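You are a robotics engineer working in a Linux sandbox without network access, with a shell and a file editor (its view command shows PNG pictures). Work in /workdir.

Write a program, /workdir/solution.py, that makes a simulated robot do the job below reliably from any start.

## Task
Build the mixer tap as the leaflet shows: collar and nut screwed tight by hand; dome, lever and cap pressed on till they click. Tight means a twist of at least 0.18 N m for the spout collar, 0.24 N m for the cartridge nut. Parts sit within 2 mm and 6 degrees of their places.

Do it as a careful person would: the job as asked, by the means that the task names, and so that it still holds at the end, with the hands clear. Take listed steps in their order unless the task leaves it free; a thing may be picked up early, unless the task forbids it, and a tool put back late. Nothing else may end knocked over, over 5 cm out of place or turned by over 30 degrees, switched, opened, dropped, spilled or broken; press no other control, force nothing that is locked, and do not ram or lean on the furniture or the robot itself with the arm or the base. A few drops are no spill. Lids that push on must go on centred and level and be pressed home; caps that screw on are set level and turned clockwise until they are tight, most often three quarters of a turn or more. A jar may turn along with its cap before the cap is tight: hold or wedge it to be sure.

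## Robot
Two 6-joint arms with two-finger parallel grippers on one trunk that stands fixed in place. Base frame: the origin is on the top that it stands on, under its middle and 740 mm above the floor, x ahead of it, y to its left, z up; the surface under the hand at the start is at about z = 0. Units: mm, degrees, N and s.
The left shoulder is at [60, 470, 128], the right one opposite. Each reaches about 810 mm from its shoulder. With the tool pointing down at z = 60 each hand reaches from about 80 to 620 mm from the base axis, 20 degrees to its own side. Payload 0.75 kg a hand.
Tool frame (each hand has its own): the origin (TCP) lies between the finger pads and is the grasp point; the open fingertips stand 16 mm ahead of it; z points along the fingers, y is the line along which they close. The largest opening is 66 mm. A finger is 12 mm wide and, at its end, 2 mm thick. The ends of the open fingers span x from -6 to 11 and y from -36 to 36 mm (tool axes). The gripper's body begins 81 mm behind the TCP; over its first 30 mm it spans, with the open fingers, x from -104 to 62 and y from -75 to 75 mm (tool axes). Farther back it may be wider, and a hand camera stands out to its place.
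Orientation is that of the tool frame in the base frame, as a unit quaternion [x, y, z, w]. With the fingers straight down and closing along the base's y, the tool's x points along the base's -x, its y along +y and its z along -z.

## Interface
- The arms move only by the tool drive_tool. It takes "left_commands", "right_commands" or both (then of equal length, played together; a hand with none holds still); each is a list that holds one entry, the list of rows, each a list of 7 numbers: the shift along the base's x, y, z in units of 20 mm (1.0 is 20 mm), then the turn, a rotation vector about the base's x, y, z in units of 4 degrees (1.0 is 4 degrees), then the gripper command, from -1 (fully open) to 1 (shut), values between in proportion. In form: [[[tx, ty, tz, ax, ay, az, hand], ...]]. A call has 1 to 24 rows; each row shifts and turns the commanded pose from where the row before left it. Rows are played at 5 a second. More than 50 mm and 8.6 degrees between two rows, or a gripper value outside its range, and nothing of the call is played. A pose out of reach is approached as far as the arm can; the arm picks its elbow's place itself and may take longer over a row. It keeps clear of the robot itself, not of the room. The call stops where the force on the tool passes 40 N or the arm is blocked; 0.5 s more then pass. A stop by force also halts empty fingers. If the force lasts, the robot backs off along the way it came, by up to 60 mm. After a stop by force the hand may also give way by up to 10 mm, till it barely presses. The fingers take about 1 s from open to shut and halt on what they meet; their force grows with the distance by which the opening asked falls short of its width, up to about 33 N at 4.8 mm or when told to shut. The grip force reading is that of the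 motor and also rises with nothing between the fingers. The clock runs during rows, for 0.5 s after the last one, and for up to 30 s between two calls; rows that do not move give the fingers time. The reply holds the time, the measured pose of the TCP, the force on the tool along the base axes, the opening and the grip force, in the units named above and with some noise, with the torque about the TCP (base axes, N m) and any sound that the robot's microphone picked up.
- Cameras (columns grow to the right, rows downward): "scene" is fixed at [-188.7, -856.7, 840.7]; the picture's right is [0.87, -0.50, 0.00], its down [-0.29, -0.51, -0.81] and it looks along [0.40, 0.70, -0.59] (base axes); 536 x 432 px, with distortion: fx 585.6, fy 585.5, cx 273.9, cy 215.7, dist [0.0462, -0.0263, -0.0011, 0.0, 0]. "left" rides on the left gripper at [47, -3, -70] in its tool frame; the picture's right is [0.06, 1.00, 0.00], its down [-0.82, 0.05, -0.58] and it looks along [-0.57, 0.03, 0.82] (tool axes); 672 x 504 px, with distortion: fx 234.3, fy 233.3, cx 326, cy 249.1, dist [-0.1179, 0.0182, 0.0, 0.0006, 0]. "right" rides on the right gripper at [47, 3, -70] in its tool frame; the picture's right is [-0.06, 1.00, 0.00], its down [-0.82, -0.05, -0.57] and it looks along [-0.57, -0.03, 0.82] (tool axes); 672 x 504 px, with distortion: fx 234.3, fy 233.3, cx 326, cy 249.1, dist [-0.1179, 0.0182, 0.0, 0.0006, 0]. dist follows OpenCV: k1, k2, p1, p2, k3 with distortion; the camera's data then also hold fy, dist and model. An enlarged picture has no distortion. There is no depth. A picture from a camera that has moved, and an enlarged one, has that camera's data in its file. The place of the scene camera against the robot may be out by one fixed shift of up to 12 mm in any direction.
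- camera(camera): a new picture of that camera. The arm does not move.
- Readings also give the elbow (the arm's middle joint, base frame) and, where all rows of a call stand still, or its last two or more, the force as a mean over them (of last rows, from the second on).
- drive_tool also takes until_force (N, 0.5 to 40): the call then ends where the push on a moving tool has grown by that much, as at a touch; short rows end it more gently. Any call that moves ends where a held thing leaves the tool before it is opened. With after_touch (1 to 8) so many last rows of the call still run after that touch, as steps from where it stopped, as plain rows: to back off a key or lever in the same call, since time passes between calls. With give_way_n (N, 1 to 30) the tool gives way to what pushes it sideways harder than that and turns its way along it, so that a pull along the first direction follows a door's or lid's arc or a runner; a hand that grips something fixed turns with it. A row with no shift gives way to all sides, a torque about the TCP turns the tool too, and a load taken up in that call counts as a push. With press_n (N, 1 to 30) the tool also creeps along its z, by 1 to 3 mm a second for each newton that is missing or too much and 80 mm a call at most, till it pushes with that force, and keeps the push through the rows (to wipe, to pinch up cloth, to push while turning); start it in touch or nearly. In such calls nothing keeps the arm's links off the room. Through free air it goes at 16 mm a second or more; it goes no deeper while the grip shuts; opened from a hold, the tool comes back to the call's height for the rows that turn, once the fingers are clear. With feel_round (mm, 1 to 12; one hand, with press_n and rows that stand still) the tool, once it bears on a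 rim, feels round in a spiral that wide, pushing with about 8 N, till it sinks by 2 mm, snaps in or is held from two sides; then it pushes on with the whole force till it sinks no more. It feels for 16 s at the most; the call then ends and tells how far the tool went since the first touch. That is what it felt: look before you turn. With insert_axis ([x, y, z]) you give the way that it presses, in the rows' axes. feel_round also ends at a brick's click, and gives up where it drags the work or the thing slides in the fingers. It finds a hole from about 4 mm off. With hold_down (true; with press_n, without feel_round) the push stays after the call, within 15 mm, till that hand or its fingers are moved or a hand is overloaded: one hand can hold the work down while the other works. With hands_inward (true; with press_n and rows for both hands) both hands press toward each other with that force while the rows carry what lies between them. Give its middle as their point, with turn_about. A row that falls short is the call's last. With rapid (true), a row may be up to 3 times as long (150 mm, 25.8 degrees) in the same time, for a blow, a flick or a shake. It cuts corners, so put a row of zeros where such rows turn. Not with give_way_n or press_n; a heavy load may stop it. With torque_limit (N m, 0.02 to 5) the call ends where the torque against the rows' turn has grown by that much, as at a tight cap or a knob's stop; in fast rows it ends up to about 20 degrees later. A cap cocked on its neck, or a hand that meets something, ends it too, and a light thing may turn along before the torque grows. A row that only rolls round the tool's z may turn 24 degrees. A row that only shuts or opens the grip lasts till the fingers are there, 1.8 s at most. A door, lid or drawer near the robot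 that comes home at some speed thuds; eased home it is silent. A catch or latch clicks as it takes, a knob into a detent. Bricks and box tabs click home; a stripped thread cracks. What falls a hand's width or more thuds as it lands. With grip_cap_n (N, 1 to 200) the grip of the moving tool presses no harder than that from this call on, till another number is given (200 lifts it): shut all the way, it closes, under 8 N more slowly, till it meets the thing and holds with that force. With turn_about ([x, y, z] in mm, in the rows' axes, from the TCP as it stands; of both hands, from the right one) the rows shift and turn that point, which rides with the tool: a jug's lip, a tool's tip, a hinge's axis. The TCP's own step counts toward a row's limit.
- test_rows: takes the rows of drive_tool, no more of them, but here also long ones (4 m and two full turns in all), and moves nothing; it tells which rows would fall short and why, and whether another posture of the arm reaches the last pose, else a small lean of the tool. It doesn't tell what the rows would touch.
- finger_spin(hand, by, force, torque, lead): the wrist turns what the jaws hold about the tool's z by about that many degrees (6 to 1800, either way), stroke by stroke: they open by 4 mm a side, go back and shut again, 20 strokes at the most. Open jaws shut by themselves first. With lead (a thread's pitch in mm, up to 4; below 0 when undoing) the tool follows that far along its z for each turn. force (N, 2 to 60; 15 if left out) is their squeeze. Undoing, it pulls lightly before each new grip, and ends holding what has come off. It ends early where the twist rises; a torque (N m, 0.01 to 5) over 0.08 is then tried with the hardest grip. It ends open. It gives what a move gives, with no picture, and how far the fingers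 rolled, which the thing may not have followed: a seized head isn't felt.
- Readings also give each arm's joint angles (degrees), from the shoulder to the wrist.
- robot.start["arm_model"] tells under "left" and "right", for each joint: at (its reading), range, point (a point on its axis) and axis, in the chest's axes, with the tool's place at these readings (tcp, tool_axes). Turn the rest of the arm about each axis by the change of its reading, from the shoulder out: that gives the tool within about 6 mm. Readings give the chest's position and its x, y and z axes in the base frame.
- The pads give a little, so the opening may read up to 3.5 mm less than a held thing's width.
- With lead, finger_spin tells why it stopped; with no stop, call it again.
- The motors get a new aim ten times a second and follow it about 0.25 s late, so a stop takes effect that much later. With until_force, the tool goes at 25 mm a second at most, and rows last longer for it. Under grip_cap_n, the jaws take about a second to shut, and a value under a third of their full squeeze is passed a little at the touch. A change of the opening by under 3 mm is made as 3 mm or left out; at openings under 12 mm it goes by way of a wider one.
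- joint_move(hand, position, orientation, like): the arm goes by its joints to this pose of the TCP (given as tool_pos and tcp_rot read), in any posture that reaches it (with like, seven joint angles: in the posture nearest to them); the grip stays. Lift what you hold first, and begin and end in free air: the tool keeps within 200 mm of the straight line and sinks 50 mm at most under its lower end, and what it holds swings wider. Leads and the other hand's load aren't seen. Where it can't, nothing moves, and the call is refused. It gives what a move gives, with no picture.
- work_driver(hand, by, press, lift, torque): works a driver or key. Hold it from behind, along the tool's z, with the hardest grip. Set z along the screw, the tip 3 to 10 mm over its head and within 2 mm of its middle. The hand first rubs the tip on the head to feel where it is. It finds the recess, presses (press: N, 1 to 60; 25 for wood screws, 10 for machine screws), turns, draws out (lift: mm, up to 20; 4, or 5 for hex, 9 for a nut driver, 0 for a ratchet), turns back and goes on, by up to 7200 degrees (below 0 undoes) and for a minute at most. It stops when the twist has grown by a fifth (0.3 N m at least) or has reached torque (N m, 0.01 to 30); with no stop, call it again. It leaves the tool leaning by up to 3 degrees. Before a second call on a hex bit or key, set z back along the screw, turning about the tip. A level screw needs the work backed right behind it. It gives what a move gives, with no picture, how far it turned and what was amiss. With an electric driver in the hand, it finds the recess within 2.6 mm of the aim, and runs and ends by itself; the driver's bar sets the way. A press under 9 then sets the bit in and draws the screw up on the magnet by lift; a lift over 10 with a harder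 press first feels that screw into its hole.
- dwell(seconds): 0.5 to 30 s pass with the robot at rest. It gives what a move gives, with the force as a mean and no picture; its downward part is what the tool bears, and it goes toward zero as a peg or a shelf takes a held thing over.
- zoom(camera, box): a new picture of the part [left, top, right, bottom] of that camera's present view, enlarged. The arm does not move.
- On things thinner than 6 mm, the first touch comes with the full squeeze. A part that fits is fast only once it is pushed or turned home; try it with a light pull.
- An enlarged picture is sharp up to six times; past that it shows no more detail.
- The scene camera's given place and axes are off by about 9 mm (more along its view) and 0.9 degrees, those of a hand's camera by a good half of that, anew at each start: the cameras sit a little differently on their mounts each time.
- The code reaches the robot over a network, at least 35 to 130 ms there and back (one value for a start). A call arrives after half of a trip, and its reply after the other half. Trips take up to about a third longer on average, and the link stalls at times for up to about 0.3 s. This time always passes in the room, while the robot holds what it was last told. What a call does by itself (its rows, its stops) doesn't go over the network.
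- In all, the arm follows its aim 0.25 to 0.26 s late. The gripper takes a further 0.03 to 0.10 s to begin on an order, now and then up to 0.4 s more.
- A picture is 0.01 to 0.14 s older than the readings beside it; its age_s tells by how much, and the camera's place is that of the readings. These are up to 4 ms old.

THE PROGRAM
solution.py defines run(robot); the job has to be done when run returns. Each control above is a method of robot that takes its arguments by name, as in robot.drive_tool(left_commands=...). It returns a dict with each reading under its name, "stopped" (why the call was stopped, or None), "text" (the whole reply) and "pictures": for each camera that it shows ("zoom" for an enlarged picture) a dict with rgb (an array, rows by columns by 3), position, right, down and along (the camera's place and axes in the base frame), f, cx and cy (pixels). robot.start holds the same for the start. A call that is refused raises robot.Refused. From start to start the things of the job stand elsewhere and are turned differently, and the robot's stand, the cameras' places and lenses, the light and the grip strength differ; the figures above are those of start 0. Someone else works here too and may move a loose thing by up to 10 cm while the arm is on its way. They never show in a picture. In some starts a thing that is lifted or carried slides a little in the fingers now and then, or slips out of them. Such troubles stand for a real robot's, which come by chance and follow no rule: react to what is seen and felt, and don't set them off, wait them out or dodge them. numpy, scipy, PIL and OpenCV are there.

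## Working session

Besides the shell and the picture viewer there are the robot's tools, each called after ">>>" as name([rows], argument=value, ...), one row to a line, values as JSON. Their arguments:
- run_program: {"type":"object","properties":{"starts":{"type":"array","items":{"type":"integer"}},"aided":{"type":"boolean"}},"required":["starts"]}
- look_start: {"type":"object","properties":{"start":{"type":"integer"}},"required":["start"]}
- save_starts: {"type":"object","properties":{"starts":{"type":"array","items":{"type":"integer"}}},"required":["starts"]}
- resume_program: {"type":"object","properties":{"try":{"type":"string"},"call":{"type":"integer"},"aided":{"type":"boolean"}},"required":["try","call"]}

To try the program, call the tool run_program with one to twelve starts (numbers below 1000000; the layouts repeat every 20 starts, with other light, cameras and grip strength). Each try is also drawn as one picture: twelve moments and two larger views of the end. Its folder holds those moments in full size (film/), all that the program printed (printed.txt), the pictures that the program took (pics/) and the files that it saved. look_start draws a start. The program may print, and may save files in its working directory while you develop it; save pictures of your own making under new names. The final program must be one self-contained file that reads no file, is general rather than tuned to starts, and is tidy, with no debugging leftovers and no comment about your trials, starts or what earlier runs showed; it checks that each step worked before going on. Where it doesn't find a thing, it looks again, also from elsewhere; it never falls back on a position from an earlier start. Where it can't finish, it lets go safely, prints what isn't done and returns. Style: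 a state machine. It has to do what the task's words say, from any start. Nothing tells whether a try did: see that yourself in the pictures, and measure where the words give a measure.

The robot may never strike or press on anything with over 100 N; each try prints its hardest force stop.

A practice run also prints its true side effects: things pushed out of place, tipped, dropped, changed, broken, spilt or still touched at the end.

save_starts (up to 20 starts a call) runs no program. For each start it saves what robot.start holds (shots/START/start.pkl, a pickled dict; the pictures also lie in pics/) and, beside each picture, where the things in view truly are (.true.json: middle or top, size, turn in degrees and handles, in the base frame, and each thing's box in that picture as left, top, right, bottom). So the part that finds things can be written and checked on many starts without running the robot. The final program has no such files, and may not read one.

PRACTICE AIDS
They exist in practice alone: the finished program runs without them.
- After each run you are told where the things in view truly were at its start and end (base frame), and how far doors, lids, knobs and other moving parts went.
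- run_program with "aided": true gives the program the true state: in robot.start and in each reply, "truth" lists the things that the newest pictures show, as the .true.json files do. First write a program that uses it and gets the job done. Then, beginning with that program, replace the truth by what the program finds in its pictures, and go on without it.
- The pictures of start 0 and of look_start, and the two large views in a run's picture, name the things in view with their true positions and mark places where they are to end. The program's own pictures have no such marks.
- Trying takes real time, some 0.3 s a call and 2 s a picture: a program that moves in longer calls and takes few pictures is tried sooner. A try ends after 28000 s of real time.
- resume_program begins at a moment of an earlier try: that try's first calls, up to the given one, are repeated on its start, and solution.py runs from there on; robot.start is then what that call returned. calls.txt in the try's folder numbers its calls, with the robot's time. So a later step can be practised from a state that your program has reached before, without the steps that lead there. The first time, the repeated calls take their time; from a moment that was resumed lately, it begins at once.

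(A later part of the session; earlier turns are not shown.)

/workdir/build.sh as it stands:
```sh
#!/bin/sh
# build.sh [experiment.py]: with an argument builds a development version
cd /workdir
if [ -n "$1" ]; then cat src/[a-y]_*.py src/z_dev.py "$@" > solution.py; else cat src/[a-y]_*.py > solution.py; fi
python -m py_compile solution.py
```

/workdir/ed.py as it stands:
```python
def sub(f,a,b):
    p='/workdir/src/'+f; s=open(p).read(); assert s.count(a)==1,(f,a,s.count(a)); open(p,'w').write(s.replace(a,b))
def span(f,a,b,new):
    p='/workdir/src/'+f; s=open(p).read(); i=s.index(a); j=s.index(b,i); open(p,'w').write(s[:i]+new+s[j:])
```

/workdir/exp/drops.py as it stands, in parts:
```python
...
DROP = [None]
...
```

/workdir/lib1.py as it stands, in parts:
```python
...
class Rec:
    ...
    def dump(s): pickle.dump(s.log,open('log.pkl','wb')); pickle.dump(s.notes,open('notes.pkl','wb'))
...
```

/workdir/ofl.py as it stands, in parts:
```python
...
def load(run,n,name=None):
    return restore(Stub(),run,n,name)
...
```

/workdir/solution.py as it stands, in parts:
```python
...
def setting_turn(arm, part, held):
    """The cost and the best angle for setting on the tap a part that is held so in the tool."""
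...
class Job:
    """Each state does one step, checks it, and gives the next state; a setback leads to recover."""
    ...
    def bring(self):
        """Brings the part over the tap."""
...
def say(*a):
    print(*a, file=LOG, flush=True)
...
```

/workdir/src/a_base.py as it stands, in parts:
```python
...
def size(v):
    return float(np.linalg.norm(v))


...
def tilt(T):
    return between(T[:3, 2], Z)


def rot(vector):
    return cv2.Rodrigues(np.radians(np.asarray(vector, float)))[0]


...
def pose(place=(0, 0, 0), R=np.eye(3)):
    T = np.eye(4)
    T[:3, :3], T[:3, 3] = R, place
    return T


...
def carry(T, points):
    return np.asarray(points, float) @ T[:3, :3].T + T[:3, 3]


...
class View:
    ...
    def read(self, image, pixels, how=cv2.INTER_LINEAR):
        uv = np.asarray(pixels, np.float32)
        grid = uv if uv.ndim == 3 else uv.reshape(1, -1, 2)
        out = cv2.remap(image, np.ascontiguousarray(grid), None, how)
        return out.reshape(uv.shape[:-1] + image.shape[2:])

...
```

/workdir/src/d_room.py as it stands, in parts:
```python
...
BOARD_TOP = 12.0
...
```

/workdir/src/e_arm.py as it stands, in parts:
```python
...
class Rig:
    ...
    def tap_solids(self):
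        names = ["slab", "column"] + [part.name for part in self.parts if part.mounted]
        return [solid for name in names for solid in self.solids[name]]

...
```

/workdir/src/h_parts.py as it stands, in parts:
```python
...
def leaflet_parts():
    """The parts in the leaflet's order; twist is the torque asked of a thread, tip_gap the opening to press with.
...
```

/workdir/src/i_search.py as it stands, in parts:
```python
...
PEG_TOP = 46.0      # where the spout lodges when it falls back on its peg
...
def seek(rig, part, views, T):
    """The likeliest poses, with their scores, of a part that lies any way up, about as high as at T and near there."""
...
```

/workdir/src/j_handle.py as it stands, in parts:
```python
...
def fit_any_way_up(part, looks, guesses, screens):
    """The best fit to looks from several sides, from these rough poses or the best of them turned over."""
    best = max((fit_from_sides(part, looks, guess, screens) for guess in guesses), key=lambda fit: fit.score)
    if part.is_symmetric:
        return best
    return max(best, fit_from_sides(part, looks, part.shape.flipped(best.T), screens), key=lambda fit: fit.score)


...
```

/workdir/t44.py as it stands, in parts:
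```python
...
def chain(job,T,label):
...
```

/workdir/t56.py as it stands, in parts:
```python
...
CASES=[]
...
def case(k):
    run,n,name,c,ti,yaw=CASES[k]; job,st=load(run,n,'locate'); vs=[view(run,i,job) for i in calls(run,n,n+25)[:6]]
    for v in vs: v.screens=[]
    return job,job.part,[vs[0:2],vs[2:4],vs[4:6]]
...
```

View /workdir/v/m.png

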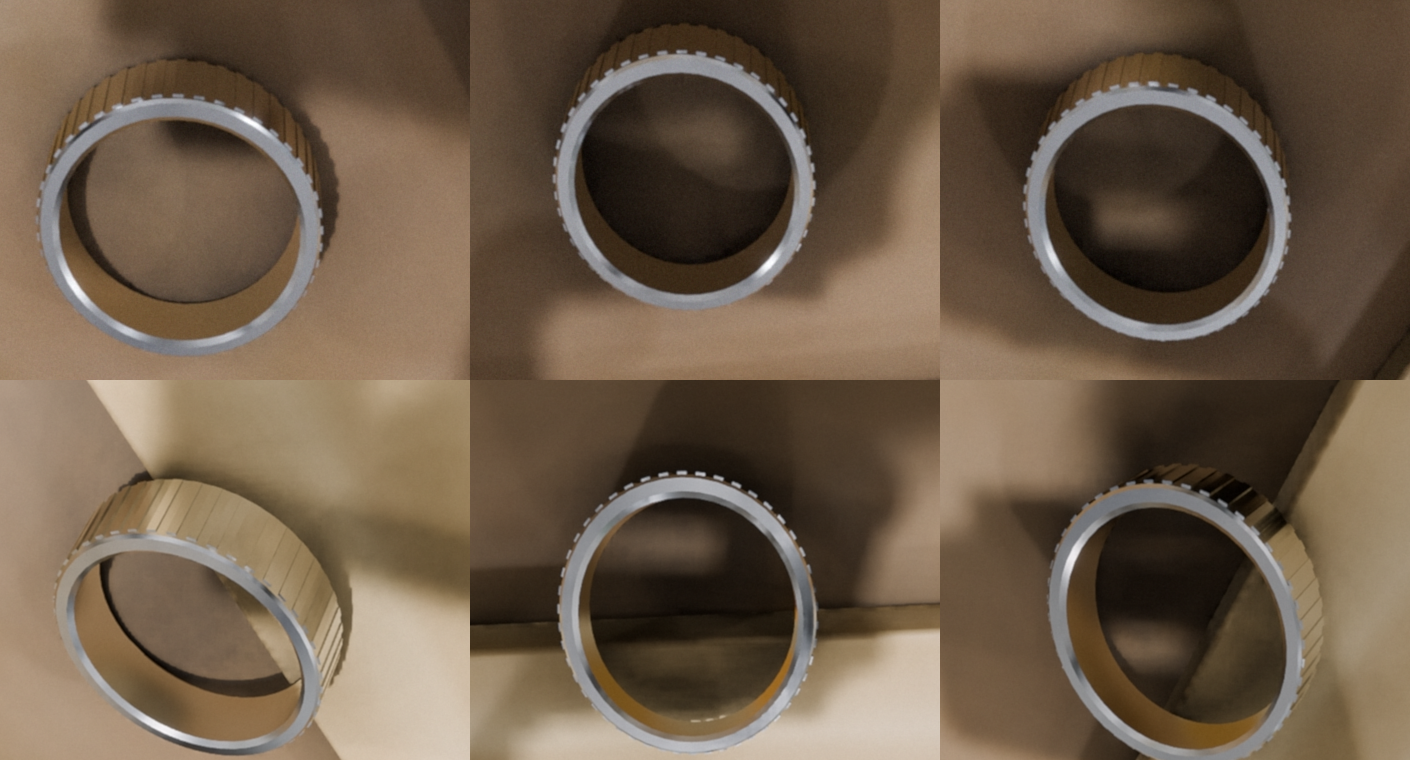

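```bash
cd /workdir; cat > t59.py <<'EOF'
"""whole locate offline"""
import sys; ks=sys.argv[1:]; sys.argv=['','0']; __name__='x'; exec(open('t56.py').read()); say=print if len(ks)>1 else lambda *a:None
for k in eval(ks[0]):
    if k>=len(CASES): break
    run,n,name,c,ti,yaw=CASES[k]; job,part,looks=case(k); t0=time.process_time(); rig=job.rig; shape=part.shape
    T=pose([*part.T[:2,3],BOARD_TOP-shape.low]); target=carry(T,shape.core); peg=name=='spout' and ti<40
    if peg: T=pose([120,170,PEG_TOP])
    found=seek(rig,part,[w for _,w in looks],T); near=[U for _,U in found if size(carry(U,shape.core)-target)<25]
    f=fit_any_way_up(part,looks,[T]+near[:7],rig.tap_solids()); pickle.dump(f.T,open(f'/tmp/loc{k}.pkl','wb'))
    d=carry(f.T,shape.middle)-c; mid=lambda T:carry(T,part.shape.middle)
    print(k,run[-3:],name[:6],ti,'fit',round(f.score,2),d.round(),round(tilt(f.T)),'' if size(d)<8 and abs(tilt(f.T)-ti)<8 else '<<<',' | '.join(f'{s:.2f} e{size(mid(T)-c):.0f} t{tilt(T):.0f}' for s,T in found[:2]),round(time.process_time()-t0),'s',flush=True)
EOF
export OMP_NUM_THREADS=1 OPENBLAS_NUM_THREADS=1; (timeout 1500 python t59.py "range(1,40,2)" > /tmp/a.txt 2>&1 &) ; (timeout 1500 python t59.py "range(0,40,2)" > /tmp/b.txt 2>&1 &); sleep 575; cat /tmp/a.txt /tmp/b.txt | sort -n
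```

```text
                     ~~~~~~~~~~~~^^^
                     ~~~~~~~~~~~~^^^
    found=seek(rig,part,[w for _,w in looks],T); near=[U for _,U in found if size(carry(U,shape.core)-target)<25]
    found=seek(rig,part,[w for _,w in looks],T); near=[U for _,U in found if size(carry(U,shape.core)-target)<25]
    search = Search(views, support, place, [2 + int(part.has_bar * part.shape.reach / 32)] * 2)
    search = Search(views, support, place, [2 + int(part.has_bar * part.shape.reach / 32)] * 2)
    self.floor = 2 * support.half[2]
    self.floor = 2 * support.half[2]
  File "/workdir/src/i_search.py", line 252, in seek
  File "/workdir/src/i_search.py", line 252, in seek
  File "/workdir/src/i_search.py", line 92, in __init__
  File "/workdir/src/i_search.py", line 92, in __init__
  File "/workdir/t59.py", line 8, in <module>
  File "/workdir/t59.py", line 8, in <module>
0 220 lever 22.0 fit 0.56 [-0.  1. -1.] 22  0.98 e2 t25 | 0.55 e72 t162 46 s
IndexError: index 2 is out of bounds for axis 0 with size 2
IndexError: index 2 is out of bounds for axis 0 with size 2
Traceback (most recent call last):
Traceback (most recent call last):
1 221 lever 159.0 fit 0.27 [-10.  42. -14.] 174 <<< 0.47 e2 t162 | 0.44 e17 t13 21 s
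2 221 nut 0.0 fit 0.63 [-1. -1.  0.] 1  0.63 e1 t0 | 0.42 e2 t175 25 s
3 221 dome 0.0 fit 0.56 [-0. -1. -1.] 2  0.79 e2 t0 | 0.46 e15 t50 23 s
5 222 lever 173.0 fit 0.56 [ 1.  1. -1.] 170  0.68 e16 t13 | 0.63 e3 t175 43 s
7 222 spout 76.0 fit 0.45 [-1. -0. -0.] 76  0.30 e1 t75 | 0.22 e104 t100 71 s
9 223 cap 45.0 fit 0.58 [-0.  0.  0.] 45  0.73 e5 t0 | 0.69 e5 t50 25 s
11 224 lever 22.0 fit 0.29 [ -3.   2. -16.] 166 <<< 0.53 e3 t25 | 0.36 e11 t162 30 s
13 224 cap 0.0 fit 0.55 [0. 0. 0.] 0  0.84 e2 t0 | 0.59 e6 t38 22 s
15 226 cap 90.0 fit 0.57 [-0. -0. -0.] 91  0.61 e3 t13 | 0.49 e3 t25 22 s
```

```bash
cd /workdir; pkill -f t59.py; sed -i 's/self.floor = 2 \* support.half\[2\]/self.floor = 2 * support.half[-1]/' src/i_search.py; export OMP_NUM_THREADS=1 OPENBLAS_NUM_THREADS=1; cat > t60.py <<'EOF'
import sys; sys.argv=['','none']; src=open('t44.py').read().split("if sys.argv[1]=='a'")[0]; exec(src)
cks=pickle.load(open('runs/032_start101/ck.pkl','rb'))
k=[k for k in cks if k[1]=='grasp' and leaflet_parts()[pickle.loads(cks[k])['part']].name=='lever'][0]
for lab,R in (('side',rot(90*X)),('side-',rot(-90*X)),('down173',rot(7*Y)@rot(180*X)),('down159',rot(21*Y)@rot(180*X)),('tilted',rot(-22*Y))):
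  for xy,yaw in (((60,-230),0),((20,-140),170),((20,-150),60)):
    job,st=load('032_start101',*k); chain(job,pose([*xy,0],rot(yaw*Z)@R),f'lever {lab} {yaw}')
EOF
(timeout 560 python t60.py > /tmp/a.txt 2>&1 &) ; timeout 560 python t59.py "[4,10,14,17,19,31,23,27,28,8]" 2>&1; cat /tmp/a.txt
```

```text
4 221 spout 29.0 fit 0.26 [12.  3. 20.] 9 <<< 0.38 e7 t38 | 0.14 e34 t150 28 s
10 223 spout 10.0 fit 0.52 [ 0.  0. -0.] 10  0.68 e1 t13 | 0.23 e47 t162 29 s
14 224 spout 10.0 fit 0.46 [ 5. -0.  1.] 6  0.62 e2 t13 | 0.23 e44 t162 26 s
17 226 spout 12.0 fit 0.39 [5. 1. 0.] 9  0.59 e2 t13 | 0.20 e43 t162 26 s
19 229 spout 9.0 fit 0.41 [2. 1. 0.] 7  0.45 e4 t13 | 0.28 e58 t125 28 s
31 236 spout 31.0 fit 0.32 [12.  4.  4.] 163 <<< 0.53 e4 t38 | 0.21 e38 t150 30 s
23 232 spout 90.0 fit 0.23 [-73.  54.  78.] 87 <<< 0.52 e7 t87 | 0.18 e53 t63 43 s
27 234 spout 90.0 fit 0.52 [0. 1. 0.] 90  0.28 e22 t87 | 0.14 e123 t75 84 s
28 236 lever 173.0 fit 0.55 [ 1.  1. -2.] 171  0.77 e3 t125 | 0.71 e23 t13 52 s
8 223 lever 90.0 fit 0.54 [ 0. -1.  0.] 90  0.59 e10 t87 | 0.48 e8 t13 55 s
lever side 0 r90/30 J6=-68 -> LAY c4.7 [-80. 160.] tilt90 -> l-180/56 J6=-60 -> TAP c1.7 44s
lever side 170 r80/33 J6=-71 -> LAY c5.1 [-80. 160.] tilt90 -> l60/45 J6=17 -> TAP c2.4 81s
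lever side 60 r-30/30 J6=74 -> LAY c5.9 [-80. 160.] tilt90 -> l-180/56 J6=-60 -> TAP c1.7 40s
lever side- 0 r90/30 J6=-64 -> LAY c2.7 [  40. -320.] tilt90 -> r-0/45 J6=-11 -> TAP c1.8 39s
lever side- 170 r80/0 J6=-37 -> LAY c3.2 [  80. -320.] tilt90 -> r120/52 J6=-66 -> TAP c0.9 78s
lever side- 60 r-30/36 J6=76 -> LAY c4.4 [  80. -320.] tilt90 -> r120/52 J6=-66 -> TAP c0.9 43s
lever down173 0 r-105/49 J6=64 -> LAY c4.7 [-80. 200.] tilt90 -> l60/52 J6=28 -> TAP c1.3 51s
```

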